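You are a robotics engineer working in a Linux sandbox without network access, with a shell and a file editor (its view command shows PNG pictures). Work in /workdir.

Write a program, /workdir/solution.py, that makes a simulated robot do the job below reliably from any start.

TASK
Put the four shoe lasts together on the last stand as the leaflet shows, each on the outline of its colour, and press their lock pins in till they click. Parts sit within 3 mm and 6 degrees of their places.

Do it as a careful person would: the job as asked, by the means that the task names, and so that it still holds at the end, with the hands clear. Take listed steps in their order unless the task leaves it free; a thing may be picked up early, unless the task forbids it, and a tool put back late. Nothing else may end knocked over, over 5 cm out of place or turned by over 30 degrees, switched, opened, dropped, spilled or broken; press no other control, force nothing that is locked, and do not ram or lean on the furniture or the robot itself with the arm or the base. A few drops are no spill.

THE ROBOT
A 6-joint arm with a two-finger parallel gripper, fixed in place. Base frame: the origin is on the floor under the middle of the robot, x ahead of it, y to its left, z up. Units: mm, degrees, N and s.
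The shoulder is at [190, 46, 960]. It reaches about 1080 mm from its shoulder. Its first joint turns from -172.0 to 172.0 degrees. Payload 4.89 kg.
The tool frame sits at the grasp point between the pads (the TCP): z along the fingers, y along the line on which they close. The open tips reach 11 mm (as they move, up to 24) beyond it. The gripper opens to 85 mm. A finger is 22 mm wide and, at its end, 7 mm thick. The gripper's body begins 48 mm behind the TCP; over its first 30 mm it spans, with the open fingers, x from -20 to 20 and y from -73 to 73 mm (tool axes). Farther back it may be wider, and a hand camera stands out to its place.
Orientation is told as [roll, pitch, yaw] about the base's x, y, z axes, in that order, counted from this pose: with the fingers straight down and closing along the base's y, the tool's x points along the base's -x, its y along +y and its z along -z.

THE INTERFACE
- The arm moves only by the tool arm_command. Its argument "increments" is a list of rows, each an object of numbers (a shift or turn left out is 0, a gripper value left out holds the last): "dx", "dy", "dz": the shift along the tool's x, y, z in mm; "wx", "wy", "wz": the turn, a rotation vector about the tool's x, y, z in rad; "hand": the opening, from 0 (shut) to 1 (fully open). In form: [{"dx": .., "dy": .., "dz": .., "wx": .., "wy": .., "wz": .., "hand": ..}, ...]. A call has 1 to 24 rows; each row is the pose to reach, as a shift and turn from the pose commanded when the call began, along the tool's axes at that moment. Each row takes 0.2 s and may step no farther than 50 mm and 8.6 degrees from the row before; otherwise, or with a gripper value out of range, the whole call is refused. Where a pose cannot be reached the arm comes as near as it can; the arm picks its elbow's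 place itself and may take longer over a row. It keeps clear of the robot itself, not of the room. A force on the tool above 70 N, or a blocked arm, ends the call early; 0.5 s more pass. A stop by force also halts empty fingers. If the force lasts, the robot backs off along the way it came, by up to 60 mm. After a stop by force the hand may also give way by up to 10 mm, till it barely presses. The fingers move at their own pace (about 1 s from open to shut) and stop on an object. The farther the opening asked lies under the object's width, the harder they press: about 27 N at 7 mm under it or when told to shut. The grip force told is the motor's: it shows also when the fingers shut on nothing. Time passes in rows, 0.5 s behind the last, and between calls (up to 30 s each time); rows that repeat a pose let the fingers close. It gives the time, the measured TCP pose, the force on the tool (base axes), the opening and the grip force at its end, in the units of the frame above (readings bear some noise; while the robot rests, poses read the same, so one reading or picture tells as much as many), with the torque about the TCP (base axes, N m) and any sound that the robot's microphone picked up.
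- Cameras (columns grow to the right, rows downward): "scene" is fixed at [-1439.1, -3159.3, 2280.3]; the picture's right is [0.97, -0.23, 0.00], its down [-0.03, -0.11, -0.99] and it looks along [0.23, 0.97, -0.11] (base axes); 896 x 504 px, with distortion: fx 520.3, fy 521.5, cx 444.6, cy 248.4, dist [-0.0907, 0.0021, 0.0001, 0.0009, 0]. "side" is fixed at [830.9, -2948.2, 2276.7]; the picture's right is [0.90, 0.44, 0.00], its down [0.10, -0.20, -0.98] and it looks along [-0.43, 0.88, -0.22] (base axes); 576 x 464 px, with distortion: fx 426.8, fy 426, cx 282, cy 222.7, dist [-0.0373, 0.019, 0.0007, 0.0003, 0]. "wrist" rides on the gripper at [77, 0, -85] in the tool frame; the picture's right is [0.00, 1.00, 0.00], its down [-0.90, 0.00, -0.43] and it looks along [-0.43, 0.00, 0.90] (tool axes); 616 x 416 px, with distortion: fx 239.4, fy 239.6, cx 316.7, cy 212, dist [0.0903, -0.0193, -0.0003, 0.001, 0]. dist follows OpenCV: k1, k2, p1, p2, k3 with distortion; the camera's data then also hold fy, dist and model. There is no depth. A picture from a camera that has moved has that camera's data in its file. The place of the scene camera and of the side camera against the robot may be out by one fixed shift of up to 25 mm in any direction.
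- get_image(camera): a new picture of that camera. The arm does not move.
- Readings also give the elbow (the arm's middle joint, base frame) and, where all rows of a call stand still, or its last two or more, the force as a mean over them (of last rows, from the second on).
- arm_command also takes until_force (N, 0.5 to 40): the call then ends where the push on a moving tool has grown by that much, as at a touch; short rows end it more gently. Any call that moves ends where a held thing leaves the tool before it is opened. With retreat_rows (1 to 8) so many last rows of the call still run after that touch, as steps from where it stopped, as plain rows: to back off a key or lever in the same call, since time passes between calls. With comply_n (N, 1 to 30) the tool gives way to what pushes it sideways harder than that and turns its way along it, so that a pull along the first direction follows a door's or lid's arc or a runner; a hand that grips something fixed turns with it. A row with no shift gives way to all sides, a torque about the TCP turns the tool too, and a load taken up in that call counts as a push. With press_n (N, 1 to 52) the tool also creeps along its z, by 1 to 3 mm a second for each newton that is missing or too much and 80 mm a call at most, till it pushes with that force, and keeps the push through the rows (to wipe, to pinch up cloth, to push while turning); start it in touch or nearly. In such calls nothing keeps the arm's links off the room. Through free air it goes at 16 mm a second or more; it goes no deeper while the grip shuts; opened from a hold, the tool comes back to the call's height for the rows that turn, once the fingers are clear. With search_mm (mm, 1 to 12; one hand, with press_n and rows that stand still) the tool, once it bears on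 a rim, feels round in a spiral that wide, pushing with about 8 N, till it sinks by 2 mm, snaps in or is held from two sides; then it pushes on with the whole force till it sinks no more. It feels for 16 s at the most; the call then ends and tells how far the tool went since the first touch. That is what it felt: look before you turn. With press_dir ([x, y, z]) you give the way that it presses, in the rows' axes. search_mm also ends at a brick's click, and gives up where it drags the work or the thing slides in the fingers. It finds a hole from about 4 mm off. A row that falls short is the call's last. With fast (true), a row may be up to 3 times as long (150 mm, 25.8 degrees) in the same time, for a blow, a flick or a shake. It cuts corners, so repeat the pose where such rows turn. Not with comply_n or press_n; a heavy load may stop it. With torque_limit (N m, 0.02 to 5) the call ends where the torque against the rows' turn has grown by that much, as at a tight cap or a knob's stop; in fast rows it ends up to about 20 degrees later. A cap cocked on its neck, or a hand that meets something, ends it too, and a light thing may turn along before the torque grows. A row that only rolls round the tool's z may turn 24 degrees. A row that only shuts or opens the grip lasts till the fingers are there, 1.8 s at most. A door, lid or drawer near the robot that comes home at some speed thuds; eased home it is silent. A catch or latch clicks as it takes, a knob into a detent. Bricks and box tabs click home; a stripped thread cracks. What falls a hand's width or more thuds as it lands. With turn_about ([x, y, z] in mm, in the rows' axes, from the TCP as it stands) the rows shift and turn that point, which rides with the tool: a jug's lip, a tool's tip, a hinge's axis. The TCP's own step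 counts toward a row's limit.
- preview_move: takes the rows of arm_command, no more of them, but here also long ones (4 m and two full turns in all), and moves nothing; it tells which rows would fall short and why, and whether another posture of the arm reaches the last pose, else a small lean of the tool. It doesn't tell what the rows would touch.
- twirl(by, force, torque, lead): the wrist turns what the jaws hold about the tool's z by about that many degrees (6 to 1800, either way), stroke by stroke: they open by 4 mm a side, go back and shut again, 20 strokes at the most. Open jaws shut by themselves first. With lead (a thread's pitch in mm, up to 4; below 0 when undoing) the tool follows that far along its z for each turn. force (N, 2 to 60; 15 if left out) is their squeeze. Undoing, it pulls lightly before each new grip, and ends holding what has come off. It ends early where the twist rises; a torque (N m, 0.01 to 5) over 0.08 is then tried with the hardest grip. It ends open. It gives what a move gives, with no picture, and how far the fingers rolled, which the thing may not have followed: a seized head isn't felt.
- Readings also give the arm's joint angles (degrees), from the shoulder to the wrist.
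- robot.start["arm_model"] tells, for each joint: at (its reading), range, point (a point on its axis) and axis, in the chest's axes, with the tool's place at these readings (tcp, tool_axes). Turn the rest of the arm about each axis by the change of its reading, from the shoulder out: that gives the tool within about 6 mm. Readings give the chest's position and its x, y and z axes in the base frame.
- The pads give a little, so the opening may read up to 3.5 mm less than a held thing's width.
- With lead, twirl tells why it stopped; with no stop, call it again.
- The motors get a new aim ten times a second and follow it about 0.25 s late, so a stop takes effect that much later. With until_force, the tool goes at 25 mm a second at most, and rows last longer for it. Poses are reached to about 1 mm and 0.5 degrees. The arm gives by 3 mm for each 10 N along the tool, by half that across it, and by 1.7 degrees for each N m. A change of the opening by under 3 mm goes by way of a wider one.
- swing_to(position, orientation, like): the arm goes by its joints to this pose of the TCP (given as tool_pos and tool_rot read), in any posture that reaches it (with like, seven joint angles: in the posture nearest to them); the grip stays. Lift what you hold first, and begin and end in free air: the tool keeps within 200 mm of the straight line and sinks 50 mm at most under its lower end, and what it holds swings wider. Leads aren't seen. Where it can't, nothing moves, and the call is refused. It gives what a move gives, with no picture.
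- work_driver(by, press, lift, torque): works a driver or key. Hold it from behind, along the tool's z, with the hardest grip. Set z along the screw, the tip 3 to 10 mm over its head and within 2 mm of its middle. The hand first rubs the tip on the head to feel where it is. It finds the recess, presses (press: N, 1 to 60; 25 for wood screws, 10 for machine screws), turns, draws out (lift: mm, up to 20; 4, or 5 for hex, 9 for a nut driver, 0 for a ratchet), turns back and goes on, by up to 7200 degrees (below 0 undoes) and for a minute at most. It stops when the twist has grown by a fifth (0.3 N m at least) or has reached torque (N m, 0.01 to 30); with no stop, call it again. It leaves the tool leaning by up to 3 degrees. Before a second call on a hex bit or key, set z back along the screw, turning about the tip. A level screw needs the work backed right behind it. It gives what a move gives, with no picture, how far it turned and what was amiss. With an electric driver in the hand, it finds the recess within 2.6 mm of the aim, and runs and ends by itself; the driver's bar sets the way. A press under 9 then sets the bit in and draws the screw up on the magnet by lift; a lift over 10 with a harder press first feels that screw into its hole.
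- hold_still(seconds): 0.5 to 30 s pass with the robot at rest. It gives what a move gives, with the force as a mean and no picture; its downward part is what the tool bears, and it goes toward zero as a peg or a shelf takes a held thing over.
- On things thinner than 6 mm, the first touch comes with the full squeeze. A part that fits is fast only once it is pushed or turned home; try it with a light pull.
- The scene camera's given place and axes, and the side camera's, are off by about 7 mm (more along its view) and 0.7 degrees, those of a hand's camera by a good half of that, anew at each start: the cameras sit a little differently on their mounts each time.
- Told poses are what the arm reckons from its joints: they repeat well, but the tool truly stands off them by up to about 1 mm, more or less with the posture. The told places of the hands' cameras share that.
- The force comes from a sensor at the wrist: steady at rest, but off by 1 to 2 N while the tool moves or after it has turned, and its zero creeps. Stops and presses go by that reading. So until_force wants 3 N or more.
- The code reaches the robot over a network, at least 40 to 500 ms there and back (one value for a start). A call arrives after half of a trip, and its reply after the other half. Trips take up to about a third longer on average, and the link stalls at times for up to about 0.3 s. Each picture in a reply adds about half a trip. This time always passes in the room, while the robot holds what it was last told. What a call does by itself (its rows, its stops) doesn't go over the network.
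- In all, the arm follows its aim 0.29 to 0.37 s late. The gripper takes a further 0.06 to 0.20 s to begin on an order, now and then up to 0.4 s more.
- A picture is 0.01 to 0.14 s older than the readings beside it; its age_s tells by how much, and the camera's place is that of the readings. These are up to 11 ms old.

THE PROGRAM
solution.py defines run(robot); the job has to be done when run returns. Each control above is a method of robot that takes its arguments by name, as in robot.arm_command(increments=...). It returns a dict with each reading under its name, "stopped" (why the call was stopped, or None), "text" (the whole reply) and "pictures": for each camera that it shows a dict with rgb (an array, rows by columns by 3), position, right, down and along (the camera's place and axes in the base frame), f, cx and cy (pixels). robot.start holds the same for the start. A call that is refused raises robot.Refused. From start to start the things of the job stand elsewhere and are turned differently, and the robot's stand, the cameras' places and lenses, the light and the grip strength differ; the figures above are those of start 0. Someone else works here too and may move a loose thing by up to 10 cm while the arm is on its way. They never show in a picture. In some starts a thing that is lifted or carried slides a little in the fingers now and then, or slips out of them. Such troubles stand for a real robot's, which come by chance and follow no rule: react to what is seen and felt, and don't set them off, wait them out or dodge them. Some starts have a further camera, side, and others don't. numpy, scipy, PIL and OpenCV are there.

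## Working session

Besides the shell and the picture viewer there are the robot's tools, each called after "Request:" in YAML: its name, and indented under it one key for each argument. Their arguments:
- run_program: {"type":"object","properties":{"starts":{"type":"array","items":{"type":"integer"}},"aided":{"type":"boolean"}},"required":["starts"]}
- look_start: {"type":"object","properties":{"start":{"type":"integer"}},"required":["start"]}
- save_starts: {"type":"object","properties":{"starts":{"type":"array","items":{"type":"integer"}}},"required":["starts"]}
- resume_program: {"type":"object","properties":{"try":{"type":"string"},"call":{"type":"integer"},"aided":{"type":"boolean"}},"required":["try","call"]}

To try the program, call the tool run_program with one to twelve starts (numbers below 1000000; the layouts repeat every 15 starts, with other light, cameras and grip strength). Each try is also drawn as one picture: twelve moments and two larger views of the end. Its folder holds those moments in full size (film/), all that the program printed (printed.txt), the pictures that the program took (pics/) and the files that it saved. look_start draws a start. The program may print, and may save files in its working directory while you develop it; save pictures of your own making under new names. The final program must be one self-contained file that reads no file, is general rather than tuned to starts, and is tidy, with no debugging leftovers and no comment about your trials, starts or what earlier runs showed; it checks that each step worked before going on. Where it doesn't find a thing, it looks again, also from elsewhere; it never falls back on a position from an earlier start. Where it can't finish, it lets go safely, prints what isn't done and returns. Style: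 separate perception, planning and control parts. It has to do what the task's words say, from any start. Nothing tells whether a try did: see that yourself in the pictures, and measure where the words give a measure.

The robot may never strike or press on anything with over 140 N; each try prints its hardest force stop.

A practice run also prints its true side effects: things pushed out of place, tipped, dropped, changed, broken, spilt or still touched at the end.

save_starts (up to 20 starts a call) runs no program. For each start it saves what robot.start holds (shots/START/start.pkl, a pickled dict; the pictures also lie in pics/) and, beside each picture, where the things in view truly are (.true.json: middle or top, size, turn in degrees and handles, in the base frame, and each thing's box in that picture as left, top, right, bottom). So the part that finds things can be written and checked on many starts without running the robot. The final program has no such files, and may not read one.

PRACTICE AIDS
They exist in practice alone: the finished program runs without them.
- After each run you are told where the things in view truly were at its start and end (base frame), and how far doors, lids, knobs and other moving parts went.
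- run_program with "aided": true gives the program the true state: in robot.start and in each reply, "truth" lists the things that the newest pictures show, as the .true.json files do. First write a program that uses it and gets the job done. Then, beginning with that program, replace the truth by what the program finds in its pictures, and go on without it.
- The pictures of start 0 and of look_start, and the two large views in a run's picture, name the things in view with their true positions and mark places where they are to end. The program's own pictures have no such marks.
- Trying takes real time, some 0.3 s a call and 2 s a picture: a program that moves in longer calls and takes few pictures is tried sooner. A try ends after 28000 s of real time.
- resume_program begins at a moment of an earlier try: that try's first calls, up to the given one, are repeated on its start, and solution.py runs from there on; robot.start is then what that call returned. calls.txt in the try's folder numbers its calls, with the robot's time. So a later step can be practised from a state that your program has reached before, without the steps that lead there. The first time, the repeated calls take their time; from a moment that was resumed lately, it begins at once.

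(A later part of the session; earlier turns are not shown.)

```bash
cd /workdir; cat src/10_head.py src/20_models.py
```

```text
"""Assembles four shoe lasts on their stand: heels, foreparts, instep blocks, lock pins.

Lengths are in mm, angles in degrees and poses are 4 x 4 matrices in the base frame, unless
a name or a comment says otherwise. The file has five parts: geometry, models, perception,
planning and control.
"""
import itertools
from collections import defaultdict
from contextlib import suppress
from dataclasses import dataclass
from functools import cached_property, lru_cache

import cv2
import numpy as np
from scipy import ndimage
from scipy.interpolate import CubicSpline
from scipy.optimize import least_squares
from scipy.spatial import ConvexHull
from scipy.spatial.transform import Rotation
from scipy.special import comb

# ======================================================================================
# Geometry
# ======================================================================================

UP = np.array([0.0, 0.0, 1.0])
FINGERS_DOWN = np.diag([-1.0, 1.0, -1.0])


def rotation(x=0.0, y=0.0, z=0.0):
    """The matrix of a rotation vector."""
    return cv2.Rodrigues(np.radians([x, y, z]))[0]


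def rotation_vector(matrix):
    return Rotation.from_matrix(matrix).as_rotvec(degrees=True)


def frame(position=(0.0, 0.0, 0.0), axes=np.eye(3)):
    pose = np.eye(4)
    pose[:3, :3], pose[:3, 3] = axes, position
    return pose


def inverse(pose):
    return frame(-pose[:3, :3].T @ pose[:3, 3], pose[:3, :3].T)


def apply(pose, points):
    return np.asarray(points) @ pose[:3, :3].T + pose[:3, 3]


def shifted(pose, shift):
    return frame(shift) @ pose


def nudged(pose, step, pivot):
    """The pose turned about the pivot by step[3:] and shifted by step[:3]."""
    turn = rotation(*step[3:])
    return frame(pivot + step[:3] - turn @ pivot, turn) @ pose


def step_between(old, new, pivot):
    """The step for which nudged(old, step, pivot) is new."""
    change = new @ inverse(old)
    return np.r_[apply(change, pivot) - pivot, rotation_vector(change[:3, :3])]


def length(vector):
    return np.linalg.norm(vector, axis=-1)


def unit(vector):
    return np.asarray(vector) / np.maximum(length(vector), 1e-9)[..., None]


def angle_between(a, b):
    return np.degrees(np.arccos(np.clip(unit(a) @ unit(b), -1, 1)))


def heading(vector):
    return np.degrees(np.arctan2(vector[1], vector[0]))


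def wrapped(angle):
    return (angle + 180) % 360 - 180


def least_turn(a, b):
    """The rotation vector that takes direction a to direction b by the shortest way."""
    axis = np.cross(a, b)
    if length(axis) < 1e-9:
        axis = np.cross(a, [1.0, 0.3, 0.1])
    return unit(axis) * angle_between(a, b)


def tilt_of(pose):
    return angle_between(pose[:3, 2], UP)


def levelled(pose):
    return frame(pose[:3, 3], rotation(z=heading(pose[:3, 0])))


def tool_axes(yaw, lean=0.0, towards=0.0):
    """Fingers down and turned by yaw, then with their tips leant towards a heading."""
    return rotation(*(rotation(z=towards) @ [0, -lean, 0])) @ rotation(z=yaw) @ FINGERS_DOWN


def box_corners(low, high):
    return np.array(list(itertools.product(*zip(low, high))), float)


def box_points(low, high, spacing):
    """A lattice that fills a box, its faces included."""
    ticks = [np.linspace(a, b, int(np.ceil((b - a) / spacing)) + 1) for a, b in zip(low, high)]
    return np.stack(np.meshgrid(*ticks, indexing="ij"), -1).reshape(-1, len(ticks))


def filled(corners, spacing):
    """The corners of a convex solid and points on the lines between them, about so far apart."""
    steps = int(length(np.ptp(corners, axis=0)) / spacing) + 2
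    points = np.linspace(corners[:, None], corners[None], steps).reshape(-1, 3)
    return np.vstack([corners, points[np.unique(np.round(points / spacing), axis=0, return_index=True)[1]]])


def centroid(corners):
    """The centre of a convex solid's volume."""
    apex = corners.mean(0)
    faces = corners[ConvexHull(corners, qhull_options="QJ").simplices] - apex
    return apex + np.average(faces.sum(1) / 4, axis=0, weights=np.abs(np.linalg.det(faces)))


def circle(radius, z, count=32):
    angle = np.linspace(0, 2 * np.pi, count, endpoint=False)
    return np.c_[radius * np.cos(angle), radius * np.sin(angle), np.full(count, float(z))]


def sphere_directions(count):
    """Unit vectors spread evenly over all directions."""
    z = np.linspace(1 - 1 / count, 1 / count - 1, count)
    angle = np.pi * (3 - np.sqrt(5)) * np.arange(count)
    return np.c_[np.sqrt(1 - z * z) * np.cos(angle), np.sqrt(1 - z * z) * np.sin(angle), z]


def within(points, box, margin=0.0):
    """Which points lie over a box's ground plan."""
    flat = np.asarray(points)[..., :2]
    return ((flat >= np.array(box[0][:2]) - margin) & (flat <= np.array(box[1][:2]) + margin)).all(-1)


# ======================================================================================
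# Models
# ======================================================================================
# A last part's frame lies under the middle of its joint face: x to the toe, z up. A pin's
# frame lies at its tip. The stand's frame lies on its top, amid the four joint faces.

COLOURS = ("green", "yellow", "blue", "orange")
KINDS = ("heel", "forepart", "instep")
STAGES = KINDS + ("pin",)
PART_COUNT = len(STAGES) * len(COLOURS)
HUE = {"green": 165, "yellow": 53, "blue": 216, "orange": 25, "wood": 33}
HUE_SPREAD = {"green": 20, "yellow": 15, "blue": 16, "orange": 13, "wood": 12}
FLOOR_COLOUR = "green"
SCALE = {"green": 134 / 150, "yellow": 142 / 150, "blue": 1.0, "orange": 158 / 150}
PLACE_Y = {"green": -132.0, "yellow": -44.0, "blue": 44.0, "orange": 132.0}

STAND_BOX = ((-55, -184, -12), (124, 184, 0))
# The stand is bolted to the bench. Walls run behind the bench and along its green end;
# beyond the orange end of this stretch lies other work.
BENCH_BOX = ((-432, -622, -60), (270, 600, -12))
BLOCK_BOX = ((-20, -110, 0), (20, 110, 18))
CONES_BOX = ((-40, -147, 0), (17, 147, 68))  # round the flat tops of the four lasts
LEAFLET = np.array([(x, y, z) for x, z in ((98, 0), (-44, 266), (-98, 0)) for y in (-211, 211)], float)
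LEAFLET_PAGE = frame((96.5, 0, 2), rotation(y=62) @ rotation(z=90))
LEAFLET_PICTURES = [[(58, 101), (195, 101), (195, 34), (58, 34)],
                    [(-92, 66), (-59, 102), (44, 65), (15, 33)],
                    [(-192, 204), (-172, 227), (-102, 202), (-120, 181)]]
OUTLINE = [
    (104.3, 1.7), (103.8, 8.5), (100.1, 15.7), (89.3, 22.2), (70.6, 25.9), (49.4, 26.5),
    (30.3, 24.9), (14.2, 22.5), (-0.8, 20.4), (-16.9, 18.0), (-31.7, 14.1), (-41.1, 8.3),
    (-44.3, 1.7), (-43.2, -5.1), (-36.8, -11.7), (-22.9, -16.7), (-5.5, -19.8), (11.9, -22.1),
    (30.3, -24.9), (51.8, -26.1), (71.3, -22.9), (85.9, -17.6), (96.6, -11.6), (102.2, -5.0)]

# Level sections of the 150 mm last: height, length, Bezier weights of the half width.
SECTIONS = {
    "heel": [
        (0, 38.56, 15.34, 14.43, 13.70, 16.28), (3, 41.72, 18.39, 17.28, 16.81, 20.00),
        (9, 44.22, 20.36, 19.07, 18.36, 22.70), (18, 44.97, 20.98, 19.73, 19.19, 23.68),
        (30, 42.59, 19.25, 18.98, 18.82, 23.62), (43, 40.59, 16.49, 17.46, 17.30, 22.95),
        (56, 38.50, 13.31, 14.89, 14.44, 20.42), (68, 37.42, 11.84, 14.10, 13.67, 19.39)],
    "forepart": [
        (0, 103.23, 14.78, 15.76, 24.57, 33.50, 25.04, 39.29),
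        (2, 105.35, 17.59, 18.92, 27.50, 35.81, 27.12, 42.91),
        (6, 105.55, 19.82, 21.09, 29.02, 36.71, 28.30, 44.53),
        (11, 103.60, 20.64, 22.25, 29.01, 35.98, 28.35, 44.14),
        (16, 93.97, 20.92, 22.46, 27.33, 33.71, 26.90, 41.52),
        (19.5, 84.39, 21.02, 23.03, 24.81, 31.38, 25.52, 38.20),
        (22, 76.05, 20.63, 22.46, 23.44, 29.55, 23.77, 35.73)],
    "instep": [
        (0, 74.68, 20.30, 24.41, 25.21, 32.42), (4, 63.72, 19.94, 22.16, 23.01, 28.68),
        (10, 49.44, 18.72, 19.76, 20.18, 24.67), (18, 34.91, 17.06, 17.31, 17.18, 20.73),
        (27, 24.30, 14.89, 14.63, 14.17, 17.26), (37, 17.54, 12.74, 12.28, 11.40, 14.28),
        (46, 15.21, 11.71, 11.89, 10.54, 13.23)]}
LEVELS = {"heel": (0, 1, 3, 6, 10, 15, 22, 30, 38, 46, 54, 61, 68),
          "forepart": (0, 1, 2.5, 5, 8, 11, 14, 16, 18, 20, 21, 22),
          "instep": (0, 2, 5, 9, 13, 18, 23, 28, 33, 38, 42, 46)}
TOE_SWING = CubicSpline([0, 45, 62, 80, 106], [0, 0.04, 0.6, 2.2, 4.05], bc_type="natural")
TONGUE_DEPTH, TONGUE_ROOT, TONGUE_TIP = 8.07, 4.06, 6.82
KEY_BOX = ((-35, -4, 0), (-15, 4, 8))  # stands up from the stand into each heel
GROOVE_BOX = ((-8.5, -7, 0), (0, 7, 68))
PIN_HOLE = np.array([-16.7, 0.0, 68.0])
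PIN_SHANK, PIN_LENGTH, PIN_RADIUS, SHANK_RADIUS = 21.0, 31.0, 12.5, 4.6
ENTRY = {"heel": 8.0, "forepart": 68.0, "instep": 46.0, "pin": PIN_SHANK}  # length of the guided way

FULL_GAP = 85.0
CAMERA_ON_TOOL = frame((76.8, 0.0, -84.6), rotation(z=90) @ rotation(x=-25.5))


def lofted(lower, upper):
    """Close points on the wall between two rings."""
    rings = np.stack([lower, upper])
    rings = np.concatenate([np.linspace(a, b, int(length(b - a).max() / 1.5) + 1, endpoint=False, axis=1)
                            for a, b in zip(rings.swapaxes(0, 1), np.roll(rings, -1, 1).swapaxes(0, 1))], 1)
    return np.linspace(*rings, int(length(upper - lower).max() / 1.2) + 2).reshape(-1, 3)


class Shape:
    """A solid made of convex pieces, each a set of indices into the points."""

    def __init__(self, rings, extra=None):
        ends = np.cumsum([0] + [len(ring) for ring in rings])
        self.pieces = [np.arange(a, b) for a, b in zip(ends, ends[2:])]
        self.points = np.vstack(rings)
        if extra is not None:
            self.pieces.append(len(self.points) + np.arange(len(extra)))
            self.points = np.vstack([self.points, extra])
        volumes = [ConvexHull(self.points[piece], qhull_options="QJ").volume for piece in self.pieces]
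        middles = [centroid(self.points[piece]) for piece in self.pieces]
        self.centre = np.average(middles, axis=0, weights=volumes)
        self.hull = self.points[ConvexHull(self.points).vertices]
        self.skin = np.vstack([lofted(*pair) for pair in zip(rings, rings[1:])])
        if extra is not None:
            self.skin = np.vstack([self.skin, filled(extra, 2.0)])

    def settled(self, up):
        """The direction in the shape that points up once it has toppled to rest from this one."""
        for stride in (0.12, 0.03, 0.008):
            while True:
                options = np.vstack([up, unit(circle(stride, 1.0, 72)) @ rotation(*least_turn(UP, up)).T])
                heights = ((self.centre - self.hull) @ options.T).max(0)
                if heights.min() > heights[0] - 1e-3:
                    break
                up = options[heights.argmin()]
        return up

    @cached_property
    def fallen_ways(self):
        """The upward directions in which it can rest, other than standing."""
        ways = [UP]
        for start in sphere_directions(60):
            up = self.settled(start)
            if min(angle_between(up, way) for way in ways) > 15:
                ways.append(up)
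        return ways[1:]


def last_part_shape(kind, scale):
    table = np.array(SECTIONS[kind], float)
    angle = np.linspace(-np.pi / 2, np.pi / 2, 41)
    along, degree = np.cos(angle), table.shape[1] - 3
    bezier = np.array([comb(degree, k) * along ** k * (1 - along) ** (degree - k)
                       for k in range(degree + 1)])
    section_at = CubicSpline(table[:, 0], table[:, 1:], bc_type="natural")
    rings = []
    for z in LEVELS[kind]:
        section = section_at(z)
        x, y = section[0] * along, section[1:] @ bezier * np.sin(angle)
        x, y = (-x, y) if kind == "heel" else (x, y + TOE_SWING(x))
        rings.append(np.c_[scale * x, scale * y, np.full(len(x), float(z))])
    if kind == "heel":
        return Shape(rings)
    tongue = [(x, side * y, z) for z, bevel in ((0, 1), (1, 0), (LEVELS[kind][-1], 0))
              for x, y in ((0, TONGUE_ROOT - bevel), (bevel - TONGUE_DEPTH, TONGUE_TIP - 1.4 * bevel))
              for side in (-1, 1)]
    return Shape(rings, np.array(tongue, float))


def pin_shape():
    profile = [(SHANK_RADIUS - 1, 0), (SHANK_RADIUS, 1), (SHANK_RADIUS, PIN_SHANK - 0.1),
               (PIN_RADIUS, PIN_SHANK), (PIN_RADIUS, PIN_LENGTH - 1.2), (PIN_RADIUS - 1.2, PIN_LENGTH)]
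    return Shape([circle(radius, z) for radius, z in profile])


SHAPES = {(kind, colour): last_part_shape(kind, SCALE[colour])
          for kind in KINDS for colour in COLOURS}
SHAPES["pin", None] = pin_shape()


def outline_points(colour, count):
    """Evenly spread points of a painted outline, in the stand's frame."""
    curve = CubicSpline(np.linspace(0, 1, len(OUTLINE) + 1), OUTLINE + OUTLINE[:1], bc_type="periodic")
    fine = np.linspace(0, 1, 400)
    way = np.r_[0, np.cumsum(length(np.diff(curve(fine), axis=0)))]
    flat = curve(np.interp(np.linspace(0, way[-1], count, endpoint=False), way, fine))
    return np.c_[flat * SCALE[colour] + [0, PLACE_Y[colour]], np.zeros(count)]


OUTLINES = {colour: outline_points(colour, 120) for colour in COLOURS}


@dataclass(eq=False)
class Part:
    kind: str
    colour: object
    pose: np.ndarray
    placed: bool = False  # it is on the guided way into its place
    home: bool = False  # it has been felt or heard to reach the end of that way

    @property
    def name(self):
        return f"{self.colour or 'lock'} {self.kind}"

    @property
    def shape(self):
        return SHAPES[self.kind, self.colour]

    @property
    def centre(self):
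        return apply(self.pose, self.shape.centre)

    @property
    def points(self):
        return apply(self.pose, self.shape.points)

    def at(self, pose):
        return Part(self.kind, self.colour, pose, self.placed, self.home)

    def offset(self, pose):
        """How far, at most, any point of the part is from where this pose would have it."""
        points = UP * [[0], [PIN_LENGTH]] if self.kind == "pin" else self.shape.hull
        return length(apply(pose, points) - apply(self.pose, points)).max()


def finger_reach(gap):
    """How far the finger tips stand beyond the TCP at this opening."""
    return np.sqrt(57.5 ** 2 - (gap / 2 - 5.7) ** 2) - 33.1


def finger_solids(gap):
    """Corner points, in the tool frame, of the convex pads and links of both fingers."""
    tip, inner = finger_reach(gap), gap / 2
    driver = (rotation(z=46 * (1 - gap / FULL_GAP)) @ [31.5, -4.1, 0])[:2] + [30.6, -83.5]
    knuckle, outer, root, crank = (circle(6.5, 0, 8)[:, :2] + joint for joint in (
        (inner + 7.5, tip - 44.5), (inner + 25.5, tip - 51), (13.2, -77.5), driver))
    pad = np.array([(0, 0), (7, 0), (13, -20), (14, -38), (0, -38)]) + [inner, tip]
    plates = [(pad, 11), (np.vstack([knuckle, outer, [(inner + 13, tip - 27)]]), 9),
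              (np.vstack([knuckle, root]), 19.5), (np.vstack([outer, crank]), 13.5)]
    return [np.array([(x, side * y, z) for y, z in plate for x in (-half, half)])
            for plate, half in plates for side in (-1, 1)]


PALM = box_corners((-31, -22, -80), (31, 22, -61))
BODY_BOXES = [((-20, -40, -78), (20, 40, -48)), ((-40, -48, -190), (40, 48, -72)),
              ((-66, -26, -150), (-38, 26, -88)), ((38, -20, -135), (100, 20, -76))]


class Scene:
    """What is known of the bench: the stand, the leaflet, the pin block and the parts."""

    def __init__(self, stand):
        self.stand, self.leaflet, self.block, self.parts = stand, None, None, []
        self.mirages = []  # places at which something else was taken for a pin

    def local(self, points):
        return apply(inverse(self.stand), points)

    def ground(self, point):
        """The height of the bench, the stand or the pin block under a point."""
        local = self.local(point)
        height = STAND_BOX[1][2] if within(local, STAND_BOX) else BENCH_BOX[1][2]
        if self.block is not None and within(apply(inverse(self.block), point), BLOCK_BOX):
            height += BLOCK_BOX[1][2]
        return apply(self.stand, (*local[:2], height))[2]

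    def floors(self, point, radius):
        """The heights of the ground round a point, from the lowest up."""
        return sorted({self.ground(spot) for spot in point + np.vstack([UP, circle(radius, 0, 12)])})

    def place(self, kind, colour):
        """The pose in which a part of this colour's last belongs."""
        offset = {"instep": UP * LEVELS["forepart"][-1], "pin": PIN_HOLE - UP * PIN_SHANK}
        return self.stand @ frame(offset.get(kind, 0) + np.array([0, PLACE_Y[colour], 0]))

    def nearest_colour(self, part):
        """The last to which a part belongs or, for a pin, to which it is nearest."""
        return part.colour or min(COLOURS, key=lambda colour: abs(self.local(part.centre)[1] - PLACE_Y[colour]))

    def nearest_place(self, part):
        return self.place(part.kind, self.nearest_colour(part))

    def part(self, kind, colour):
        return next((part for part in self.parts if (part.kind, part.colour) == (kind, colour)), None)

    def occupant(self, kind, colour):
        """The part that has been fitted in this place, or None."""
        return next((part for part in self.parts
                     if part.placed and part.kind == kind and self.nearest_colour(part) == colour), None)

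    def awaits(self, kind, colour):
        """Whether a place is empty and all that has to go before it in its last is there."""
        before = STAGES[:STAGES.index(kind)]
        return self.occupant(kind, colour) is None and all(self.occupant(other, colour) for other in before)

    def is_covered(self, part):
        """Whether a part that goes after this one has been fitted in its last."""
        return any(self.occupant(later, part.colour) for later in STAGES[STAGES.index(part.kind) + 1:])

    @property
    def complete(self):
        return len(self.parts) == PART_COUNT

    @property
    def pins(self):
        return [part for part in self.parts if part.kind == "pin"]

    def others(self, *parts):
        return [part for part in self.parts if part not in parts]
```

```bash
cd /workdir; cat src/48_track.py src/45_pins.py; cat dev/log.py dev/chaos.py
```

```text
# ======================================================================================
# Perception: keeping track of known parts
# ======================================================================================

SQUEEZED = np.array([4, 4, 0.3, 0.5, 0.5, 6])
HELD_FAST = np.array([0.05, 0.1, 0.03, 0.05, 0.05, 0.1])  # in the tool's axes
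SLIDING = np.array([6, 0.5, 6, 0.5, 8, 1.0])  # in the tool's axes
IN_ITS_HOLE = np.array([1, 1, 2, 0.3, 0.3, 1])


def out_of_sight(view, part, scene, others):
    """Pixels that say nothing of a part: other parts, the leaflet beside it, paint or floor of its colour."""
    hidden = screening(view, part, others) | view.hand
    if within(apply(inverse(scene.leaflet), part.centre), ((-200, -330), (130, 330))):
        hidden |= view.cover(apply(scene.leaflet, LEAFLET))
    if part.colour is not None:
        behind = paint(view, scene, part.colour) | (beyond_bench(view, scene) & (part.colour == FLOOR_COLOUR))
        hidden |= behind & grown(~view.silhouette(part), 2)
    return hidden


def paint(view, scene, colour):
    """The pixels of a painted outline."""
    mask = np.zeros(view.grey.shape, np.uint8)
    points = apply(scene.stand, OUTLINES[colour])
    if view.depth(points).min() > 30:
        width = int(2.5 * view.focus[0] / view.depth(points).mean() + 2.5)
        cv2.polylines(mask, [np.round(view.project(points) * 16).astype(np.int32)], True, 1, width, shift=4)
    return mask > 0


def refit(views, part, scene, others, freedom, axes=np.eye(3)):
    """Any part moved onto its edges in the views, and a score near 1 where it fits them well."""
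    hidden = [out_of_sight(view, part, scene, others) for view in views]
    if part.kind != "pin":
        return fit_part(views, hidden, part, freedom, axes=axes)
    span = np.minimum(2 * np.asarray(freedom[:3]), 5)
    shifts = box_points(-span, span, 0.7) @ axes.T
    nearer = part.at(shifted(part.pose, shifts[pin_scores(views, hidden, part, shifts).argmax()]))
    return fit_pin(views, hidden, nearer, freedom, axes=axes)


def misfit(view, part, hidden):
    """The pixels inside a part that lack its colour, and those outside that have it."""
    has, lacks = view.evidence(part.colour)
    shape = view.silhouette(part)
    if part.kind == "heel":
        lacks = lacks & ~view.cover(apply(part.pose, box_corners(*GROOVE_BOX)))
    return lacks & ~grown(~shape | hidden, 2), has & ~grown(shape | hidden, 2)


def in_hand(view, part, scene, others):
    """A held part as it is, if the view agrees; else as it has slid a little; else None."""
    axes, hidden = view.tool[:3, :3], out_of_sight(view, part, scene, others)
    steady = refit([view], part, scene, others, HELD_FAST, axes)
    if steady[1] > 0.88:
        return part
    near = grown(view.silhouette(part), 8)

    def flaws(fit):
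        seen, score = fit
        lacking, surplus = misfit(view, seen, hidden)
        return (lacking.sum() + (surplus & near).sum()) / 80 + part.offset(seen.pose) / 4 - 10 * score

    pads = apply(view.tool, (0, 0, finger_reach(view.gap) - 5))
    guesses = [part.at(nudged(part.pose, np.r_[-sunk * UP, turn * axes[:, 1]], pads))
               for sunk in (0, 6) for turn in (0, -7, 7, -15, 15)]
    slid = min((refit([view], guess, scene, others, SLIDING, axes) for guess in guesses), key=flaws)
    if flaws(slid) < flaws(steady) - 1 and slid[1] > 0.55 and part.offset(slid[0].pose) < 16:
        return slid[0]
    return part if flaws(steady) < 5 else None


def surplus_share(view, part, scene):
    """How much stray colour lies round a fitted instep, against its own area.

    An instep stands on a part of its own colour, so that it lacks none when it is askew.
    """
    if part.kind != "instep" or not part.placed:
        return 0.0
    shape = view.silhouette(part)
    stray = stray_colour(view, scene, part.colour)[0] & ~paint(view, scene, part.colour) & ~grown(shape, 2)
    return (~grown(~stray, 1) & grown(shape, 15)).sum() / shape.sum()


def is_gone(views, part, scene):
    """Whether the views that should show a part plainly show that it isn't there.

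    While another part is missing, that one may be what hides some of it.
    """
    votes, others = [], scene.others(part)
    tolerance = 0.04 if part.home else 0.07 if part.placed else 0.2
    if len(others) < PART_COUNT - 1:
        tolerance = 0.35
    for view in views:
        if length(part.centre - view.eye) < (260 if part.kind == "pin" else 420) and view.sees(part.centre):
            hidden = out_of_sight(view, part, scene, [other for other in others if other.colour != part.colour])
            shown = view.sees(part.points, hidden).mean()
            if part.kind == "pin" and shown > 0.95 and steepness(view, part.centre) > 0.3:
                votes.append(refit([view], part, scene, others, ON_ITS_BASE)[1] < 0.25)
            elif part.kind != "pin" and shown > 0.5:
                lacking = misfit(view, part, hidden)[0].sum() / (view.silhouette(part) & ~hidden).sum()
                votes.append(lacking + 2 * surplus_share(view, part, scene) > tolerance)
    return sum(votes) > len(votes) / 2


def find_in_place(views, scene, kind, colour):
    """A part that has slid into its place by itself, where the views show one there; else None."""
    place = scene.place(kind, colour)
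    part = Part(kind, None if kind == "pin" else colour, place)
    views = best_views(views, part.centre, 4)
    if len(views) < 2:
        return None
    if kind == "pin":
        pin, score = max((refit(views, part.at(shifted(place, height * UP)), scene, scene.pins, IN_ITS_HOLE)
                          for height in (3, 10, 17)), key=lambda fit: fit[1])
        return pin if score > 0.45 and len(scene.pins) < len(COLOURS) else None
    telling = [~(view.hand | paint(view, scene, colour) | screening(view, part, scene.parts)) for view in views]

    def support(guess):
        shown = [mask & ~grown(~view.silhouette(guess), 1) for view, mask in zip(views, telling)]
        has, lacks = np.sum([np.count_nonzero(view.evidence(colour) & mask, axis=(1, 2))
                             for view, mask in zip(views, shown)], axis=0)
        return has - 15 * lacks

    guesses = (Part(kind, colour, shifted(place, height * UP), True) for height in np.arange(0, ENTRY[kind] - 4, 3))
    return next((guess for guess in guesses if support(guess) > 60 and not is_gone(views, guess, scene)), None)


def find_missing_parts(views, scene):
    """Adds to the scene all parts that it lacks and that the views show; returns doubtful spots."""
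    known = list(scene.parts)
    doubtful = [spot for colour in COLOURS for spot in find_coloured_parts(views, scene, colour)]
    doubtful += find_pins(views, scene)
    for kind, colour in itertools.product(STAGES, COLOURS):
        if scene.awaits(kind, colour):
            part = scene.part(kind, colour) or find_in_place(views, scene, kind, colour)
            if part is not None and part not in known:
                place = scene.place(kind, colour)
                height = part.pose[2, 3] - place[2, 3]
                if height < ENTRY[kind] - 4 and part.offset(shifted(place, height * UP)) < 5:
                    part.pose, part.placed = shifted(place, max(height, 0) * UP), True
                scene.parts = scene.others(part) + [part]
    for part in scene.parts:
        part.home = part.home or part.placed and scene.is_covered(part)
    return doubtful


# ======================================================================================
# Perception: lock pins
# ======================================================================================

PIN_HEAD = np.array([0.0, 0.0, (PIN_SHANK + PIN_LENGTH) / 2])
SPOT_SPACING = 2.0


def pin_edges(pin, eye):
    """Points on the edges of a pin that can be seen from a place, and the edges' directions."""
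    sight = apply(inverse(pin.pose), eye) - PIN_HEAD
    rise = sight[2] / max(length(sight[:2]), 1e-6)
    ring = circle(1.0, 0.0, 28)
    round_it, front = np.cross(UP, ring), ring[:, 0] > 0.1
    rims = [(PIN_RADIUS - 0.8, PIN_LENGTH - 0.1, front & (rise > -5) | (rise > 0.1)),
            (PIN_RADIUS, PIN_SHANK, front & (rise < 5) | (rise < -0.1))]
    points = [ring[shown] * radius + UP * z for radius, z, shown in rims]
    directions = [round_it[shown] for _, _, shown in rims]
    if abs(rise) < 2:
        sides = [(0, side * PIN_RADIUS, z) for z in (24, 28) for side in (-1, 1)]
        sides += [(0, side * SHANK_RADIUS, z) for side in (-1, 1)
                  for z in np.arange(1.5, PIN_SHANK - 12 * max(rise, 0.1), 3.0)]
        points += [np.reshape(sides, (-1, 3)), ring[front][::3] * SHANK_RADIUS]
        directions += [np.tile(UP, (len(sides), 1)), round_it[front][::3]]
    facing = pin.pose @ frame(axes=rotation(z=heading(sight)))
    return apply(facing, np.vstack(points)), np.vstack(directions) @ facing[:3, :3].T


def pin_outline(view, pin):
    """A pin's edge points: in space, in the picture, and their normals there."""
    points, directions = pin_edges(pin, view.eye)
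    pixels = view.project(points)
    return points, pixels, unit(view.project(points + 0.05 * directions) - pixels)[:, ::-1] * [1, -1]


def pin_scores(views, hidden, pin, shifts=np.zeros((1, 3))):
    """How much of a pin's edges the views show, 1 being about all, for each shift of it."""
    total = 0.0
    for view, mask in zip(views, hidden):
        _, pixels, normals = pin_outline(view, pin)
        pixels = pixels + (view.project(pin.centre + shifts) - view.project(pin.centre))[:, None]
        doubled = np.c_[normals[:, 0] ** 2 - normals[:, 1] ** 2, 2 * normals.prod(1)]
        match = (sample(view.edge_field, pixels) * doubled).sum(-1)
        total = total + ((match - 0.08) * view.shows(pixels, mask)).sum(1)
    return total / (22 * len(views))


def fit_pin(views, hidden, pin, freedom, reaches=(2.0, 1.5, 1.0, 1.0), axes=np.eye(3)):
    """The pin moved onto the nearest sharp edges, and its score."""
    first, stiffness = pin, stiffness_of(freedom, axes)
    for reach in reaches:
        offsets = np.arange(-reach - 1.5, reach + 1.6, 0.5)
        rows, misses = [], []
        for view, mask in zip(views, hidden):
            points, pixels, normals = pin_outline(view, pin)
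            profile = profile_pixels(pixels, normals, offsets)
            slopes = np.abs(ndimage.gaussian_filter1d(sample(view.grey, profile), 1.0, order=1, mode="nearest"))
            index, miss = peak_offsets(slopes, offsets, 3, 3, 0.5)
            sharpness = np.minimum(slopes[np.arange(len(points)), index] / 6, 1) * view.shows(profile, mask).all(1)
            rows.append(view.edge_rows(points, normals, pin.centre) * sharpness[:, None])
            misses.append(miss * sharpness)
        weight, pull = normal_equations(np.vstack(rows), np.concatenate(misses), reach / 2)
        back = step_between(pin.pose, first.pose, pin.centre)
        step = np.linalg.solve(weight + stiffness + 0.01 * np.eye(6), pull + stiffness @ back)
        pin = pin.at(nudged(pin.pose, step, pin.centre))
    return pin, pin_scores(views, hidden, pin)[0]


def pin_screening(view, scene, others):
    """Pixels whose edges are not those of a loose pin."""
    keys = [apply(scene.place("heel", colour), box_corners(*KEY_BOX))
            for colour in COLOURS if scene.occupant("heel", colour) is None]
    return grown(np.any([view.silhouette(*others), view.hand] + [view.cover(key) for key in keys], axis=0), 2)


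def rim_likeness(edges, _):
    """How much of a level head's rim lies round each point of the lattice."""
    dx, dy = np.meshgrid(*[np.arange(-8, 9) * SPOT_SPACING] * 2, indexing="ij")
    band = np.exp(-0.5 * ((np.hypot(dx, dy) - PIN_RADIUS) / 1.3) ** 2)
    return sum(cv2.filter2D(edges[..., k], -1, band / band.sum() * wave(2 * np.arctan2(dy, dx)))
               for k, wave in enumerate((np.cos, np.sin)))


def knot_likeness(edges, shown):
    """How many more edges of mixed directions lie round each point than farther off."""
    def blurred(field, size):
        return cv2.GaussianBlur(field, (0, 0), size / SPOT_SPACING)

    mixed = blurred(length(edges), 9) - length(blurred(edges, 9))
    return mixed - blurred(mixed * shown, 35) / (blurred(1.0 * shown, 35) + 1e-3)


def pin_spots(views, hidden, scene, pose, box):
    """The places on top of a box that look like a pin, each with a score."""
    found = []
    for height, likeness in ((PIN_LENGTH - 1, rim_likeness), (PIN_RADIUS, knot_likeness)):
        lattice = lattice_over(pose, box, height, SPOT_SPACING)
        total, weights = 0.0, 0.15
        for view, mask in zip(views, hidden):
            pixels = view.project(lattice)
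            shown = view.shows(pixels, mask) & (view.depth(lattice) > 30)
            gx, gy = np.gradient(np.log(sample(cv2.GaussianBlur(view.grey, (0, 0), 0.7), pixels) + 25))
            edges = np.dstack([gx * gx - gy * gy, 2 * gx * gy]) * (shown / (gx * gx + gy * gy + 0.03 ** 2))[..., None]
            weight = shown * steepness(view, lattice) * (300 / length(lattice - view.eye)) ** 2
            total, weights = total + weight * likeness(edges, shown), weights + weight
        score = total / weights
        score[within(apply(inverse(scene.leaflet), lattice), ((-400, -211), (98, 211)))] = 0
        peaks = (score == ndimage.maximum_filter(score, 19)) & (score > 0.12)
        peaks &= within(apply(inverse(pose), lattice), box, 4)
        found += zip(lattice[peaks] - height * UP, score[peaks])
    return found


def likely_pin_spots(views, scene):
    """Where pins may be on the bench, the stand, the block or a last, the likeliest first."""
    hidden = [pin_screening(view, scene, scene.parts) for view in views]
    shelves = [(scene.stand, BENCH_BOX), (scene.stand, STAND_BOX), (scene.block, BLOCK_BOX)]
    found = [item for pose, box in shelves if pose is not None for item in pin_spots(views, hidden, scene, pose, box)]
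    if all(scene.occupant("instep", colour) for colour in COLOURS):
        hidden = [pin_screening(view, scene, scene.pins) | view.coloured for view in views]
        found += pin_spots(views, hidden, scene, scene.stand, CONES_BOX)
    spots = []
    for spot, _ in sorted(found, key=lambda item: -item[1]):
        if all(length((spot - other) * [1, 1, 0.3]) > 14 for other in spots):
            spots.append(spot)
    return spots[:20 - 4 * len(scene.pins)]


def identify_pin(views, hidden, spot, scene, stance):
    """The pin in this stance, with its head near a spot, that fits best, and its score."""
    shape = SHAPES["pin", None]
    shifts = box_points((-13.5, -13.5, 0), (13.5, 13.5, 0), 1.5)
    if stance is STANDING:
        turns = [np.eye(3)]
    elif stance is FALLEN:
        tilts = {round(angle_between(up, UP) / 3) * 3 for up in shape.fallen_ways}
        turns = [rotation(z=yaw) @ rotation(y=tilt)
                 for tilt in tilts for yaw in range(0, 360 if tilt < 170 else 1, 12)]
    else:
        turns = [rotation(*least_turn(UP, axis)) for axis in sphere_directions(150)]
        shifts = box_points((-12, -12, -2), (12, 12, 2), 2.0)
    guesses = []
    floors = [floor for floor in scene.floors(spot, 25) if floor > spot[2] - 20] or [spot[2]]
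    for axes, floor in itertools.product(turns, floors):
        pin = resting("pin", None, axes, spot + axes @ (shape.centre - PIN_HEAD), floor)
        scores = pin_scores(views, hidden, pin, shifts)
        guesses.append((pin.at(shifted(pin.pose, shifts[scores.argmax()])), scores.max()))
    pins = [pin for pin, _ in sorted(guesses, key=lambda guess: -guess[1])[:6]]
    if stance is LEANING:
        pins += [pin.at(pin.pose @ frame(2 * PIN_HEAD, rotation(x=180))) for pin in pins]
    pin, score = max((fit_pin(views, hidden, pin, stance.freedom) for pin in pins), key=lambda fit: fit[1])
    return pin, score - stance.doubt / 3


def pin_at(views, spot, scene):
    """The pin near a spot and its score, or None.

    A standing pin is known from afar; any other only from close by, seen from several sides.
    """
    views, probe = best_views(views, spot + PIN_RADIUS * UP, 5), Part("pin", None, frame(spot))
    hidden = [pin_screening(view, scene, scene.pins) | screening(view, probe, scene.parts) for view in views]
    close = sum(length(view.eye - probe.centre) < 310 for view in views) > 1
    propped = len(scene.floors(spot, 25)) > 1 or any(length(part.points - spot).min() < 35 for part in scene.parts)
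    best = None
    for stance, possible, enough in ((STANDING, views, 0.36), (FALLEN, close, 0.55),
                                     (LEANING, close and propped, 0.55)):
        if possible and (best is None or best[1] < 0.8):
            fit = identify_pin(views, hidden, spot, scene, stance)
            if fit[1] > max(enough, best[1] if best else 0):
                best = fit
    return best


def find_pins(views, scene):
    """Adds to the scene the pins that it lacks and that the views show; returns doubtful spots."""
    if len(scene.pins) == len(COLOURS):
        return []
    spots = likely_pin_spots(views, scene)
    for pin, _ in sorted(filter(None, (pin_at(views, spot, scene) for spot in spots)), key=lambda fit: -fit[1]):
        if (len(scene.pins) < len(COLOURS) and all(length(pin.centre - other.centre) > 22 for other in scene.pins)
                and all(length(pin.centre - mirage) > 6 for mirage in scene.mirages)):
            scene.parts.append(pin)
    return [spot for spot in spots if all(length(spot - pin.centre) > 35 for pin in scene.pins)]




# ---------------- development harness ----------------
import pickle, time, traceback, sys, builtins
np.set_printoptions(precision=1, suppress=True, linewidth=200)
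LOG = open('log.txt', 'w'); REC = []; JOB = []; EVENTS = []
def log(*a): builtins.print(*a, file=LOG, flush=True)
def print(*a): EVENTS.append('%d:' % len(REC) + ' '.join(map(str, a)).replace('Trying again: ', '').replace('the ', '')); log('!!', *a)
def pname(p): return (p.colour or '_')[0] + p.kind[0]
def _scene(): return JOB[0].lookout.scene if JOB else None
def caller(k=2): return '<'.join(f.name for f in traceback.extract_stack()[-k - 1::-1][:5] if f.name not in ('w', 'follow', 'move', 'work', 'run', '_follow', '_look'))
def _wrap(owner, name, after):
    old = getattr(owner, name) if owner else globals()[name]
    def w(*a, **k):
        t = time.process_time(); r = old(*a, **k); after(r, time.process_time() - t, *a, **k); return r
    setattr(owner, name, w) if owner else globals().__setitem__(name, w)
_wrap(Job, '__init__', lambda r, t, self, robot: JOB.append(self))
_wrap(Arm, '_read', lambda r, t, self, reply: setattr(self, 'reply', reply))
def _f(r, t, self, poses, gap=None, **o):
    sc = _scene(); q = self.reply; self.ncall = getattr(self, 'ncall', 0) + 1
    log('   ', caller(), 't%.0f' % q['t'], sc.local(self.pose[:3, 3]) if sc else '', 'short', step_between(poses[-1], self.pose, self.pose[:3, 3]), 'F', np.array(q['contact_force']), 'gap', self.gap, q['grasp_force'], (q['stopped'] or '')[11:48], q.get('heard') or '', 'OUTOFREACH' * ('out of reach' in q['text']))
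_wrap(Arm, 'follow', _f)
class _Rb:
    def __init__(s, r): s.get_image = lambda **k: r
_oldlook = Arm.look
def _look(self):
    r = self.robot.get_image(camera="wrist"); pic = r["pictures"]["wrist"]; sc = _scene()
    REC.append(dict(pic={k: v for k, v in pic.items() if k != 'rgb'}, png=cv2.imencode('.png', np.asarray(pic['rgb']))[1], pose=self.pose, gap=self.gap, mount=self.mount_error, truth=r.get('truth', []), who=caller(1), t=self.reply['t'],
                    scene=sc and dict(stand=sc.stand, leaflet=sc.leaflet, block=sc.block, parts=[(p.kind, p.colour, p.pose, p.placed, p.home) for p in sc.parts])))
    log('  LOOK', len(REC) - 1, caller(1))
    rb, self.robot = self.robot, _Rb(r); v = _oldlook(self); self.robot = rb; return v
Arm.look = _look
def _truth(p):
    mid = apply(p.pose, (p.shape.points.min(0) + p.shape.points.max(0)) / 2)
    ts = [t for t in REC[-1]['truth'] if p.kind in t['name'] and (p.colour or 'lock') in t['name']]
    if not ts: return ''
    t = min(ts, key=lambda t: length(t['centre'] - mid))
    return 'TRUE-me %s yaw %.0f tilt %s/%.0f' % (t['centre'] - mid, wrapped(t['yaw'] - heading(p.pose[:3, 0])) * (p.kind != 'pin'), t['tilt'], tilt_of(p.pose))
def _r(r, t, views, part, *a, **k):
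    c = caller()
    if not c.startswith(('is_gone', '<listcomp', '<genexpr')) and not (c.startswith('in_hand') and a[2] is SLIDING): log('  refit', c, pname(part), 'score %.2f' % r[1], step_between(part.pose, r[0].pose, part.centre), _truth(r[0]))
_wrap(None, 'refit', _r)
_wrap(None, 'in_hand', lambda r, t, view, part, *a, **k: (r is None or part.offset(r.pose) > 1.5) and print('slid', pname(part), r and step_between(part.pose, r.pose, part.centre), _truth(r or part)))
_wrap(Handler, '__init__', lambda r, t, self, lo, pl, m, sh: log('MOVE', m.action, pname(m.part), _scene().local(m.part.centre), 'tilt %.0f cost %.1f lean %.0f width %.1f gap %.0f' % (tilt_of(m.part.pose), m.cost, m.grasp.lean, m.grasp.width, m.gap), 'axis', m.grasp.pose[:3, 1], 'tip', apply(m.grasp.pose, (0, 0, finger_reach(m.grasp.width)))))
_wrap(Lookout, 'update', lambda r, t, self, *a, **k: log('UPDATE %.1fs' % t, len(self.scene.parts), ' '.join('%s%s' % (pname(p), '*' if p.placed else '/%d' % tilt_of(p.pose) if tilt_of(p.pose) > 2 else '') for p in self.scene.parts), [self.scene.local(l) for l in self.leads]))
_wrap(Lookout, 'lose', lambda r, t, self, p: print('lose', pname(p), _truth(p)))
_wrap(Job, 'press', lambda r, t, self, p, f: log('PRESS', pname(p), f, '%.1f' % r))
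_wrap(Arm, 'feel_in', lambda r, t, self: print('feel'))
_run = run
def run(robot):
    try: _run(robot)
    except Exception: print('CRASH', traceback.format_exc()[-600:])
    pickle.dump(REC, open('rec.pk', 'wb'))
    sc = _scene()
    builtins.print('placed', sc and sum(p.placed for p in sc.parts), 'clicks', JOB[0].arm.clicks, 'looks', len(REC), 't', JOB[0].arm.reply['t'], 'cpu %.0f' % time.process_time(), '|', '|'.join(e[:26] for e in EVENTS if 'slid' not in e and 'lose' not in e)[-200:])


import os
START = int(os.getcwd().split('start')[-1]) if 'start' in os.getcwd() else 0
RNG = np.random.default_rng(START); DROPPED = defaultdict(int)
_carry = Handler.carry
def _slip(self, tool, sag=0.0):
    kind = self.part.kind
    if not sag and DROPPED[kind] < (3 if kind == 'pin' else 2) and RNG.random() < (0.6 if kind == 'pin' else 0.35):
        way = self.room.route(self.arm.pose, tool, self.arm.gap, apply(self.held, self.part.shape.hull))
        if way:
            poses = [self.arm.pose]
            for g in way: poses += self.arm.kinematics.between(poses[-1], g, 25)
            if len(poses) > 8:
                k = RNG.integers(2, len(poses)); DROPPED[kind] += 1
                self.arm.follow(poses[1:k + 1]); self.arm.grip(self.arm.gap + 7); log('CHAOS', pname(self.part), self.scene.local(self.arm.pose[:3, 3]))
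                self.arm.grip(0); return False
    return _carry(self, tool, sag)
if 900000 <= START < 910000: Handler.carry = _slip
```

```bash
cd /workdir; export OMP_NUM_THREADS=1; grep -n "CRASH" -A12 runs/017_start900034/log.txt | tail -20; python ev.py 900034 | tail -25 | cut -c1-220
```

```text
834:!! CRASH likely_pin_spots(views, scene)
835-  File "solution.py", line 1153, in likely_pin_spots
836-    found = [item for pose, box in shelves if pose is not None for item in pin_spots(views, hidden, scene, pose, box)]
837-                                                                           ~~~~~~~~~^^^^^^^^^^^^^^^^^^^^^^^^^^^^^^^^^
838-  File "solution.py", line 1142, in pin_spots
839-    score[within(apply(inverse(scene.leaflet), lattice), ((-400, -211), (98, 211)))] = 0
840-    ~~~~~^^^^^^^^^^^^^^^^^^^^^^^^^^^^^^^^^^^^^^^^^^^^^^^^^^^^^^^^^^^^^^^^^^^^^^^^^^^
841-TypeError: 'float' object does not support item assignment
842-
python3.13: can't open file '/workdir/ev.py': [Errno 2] No such file or directory
```

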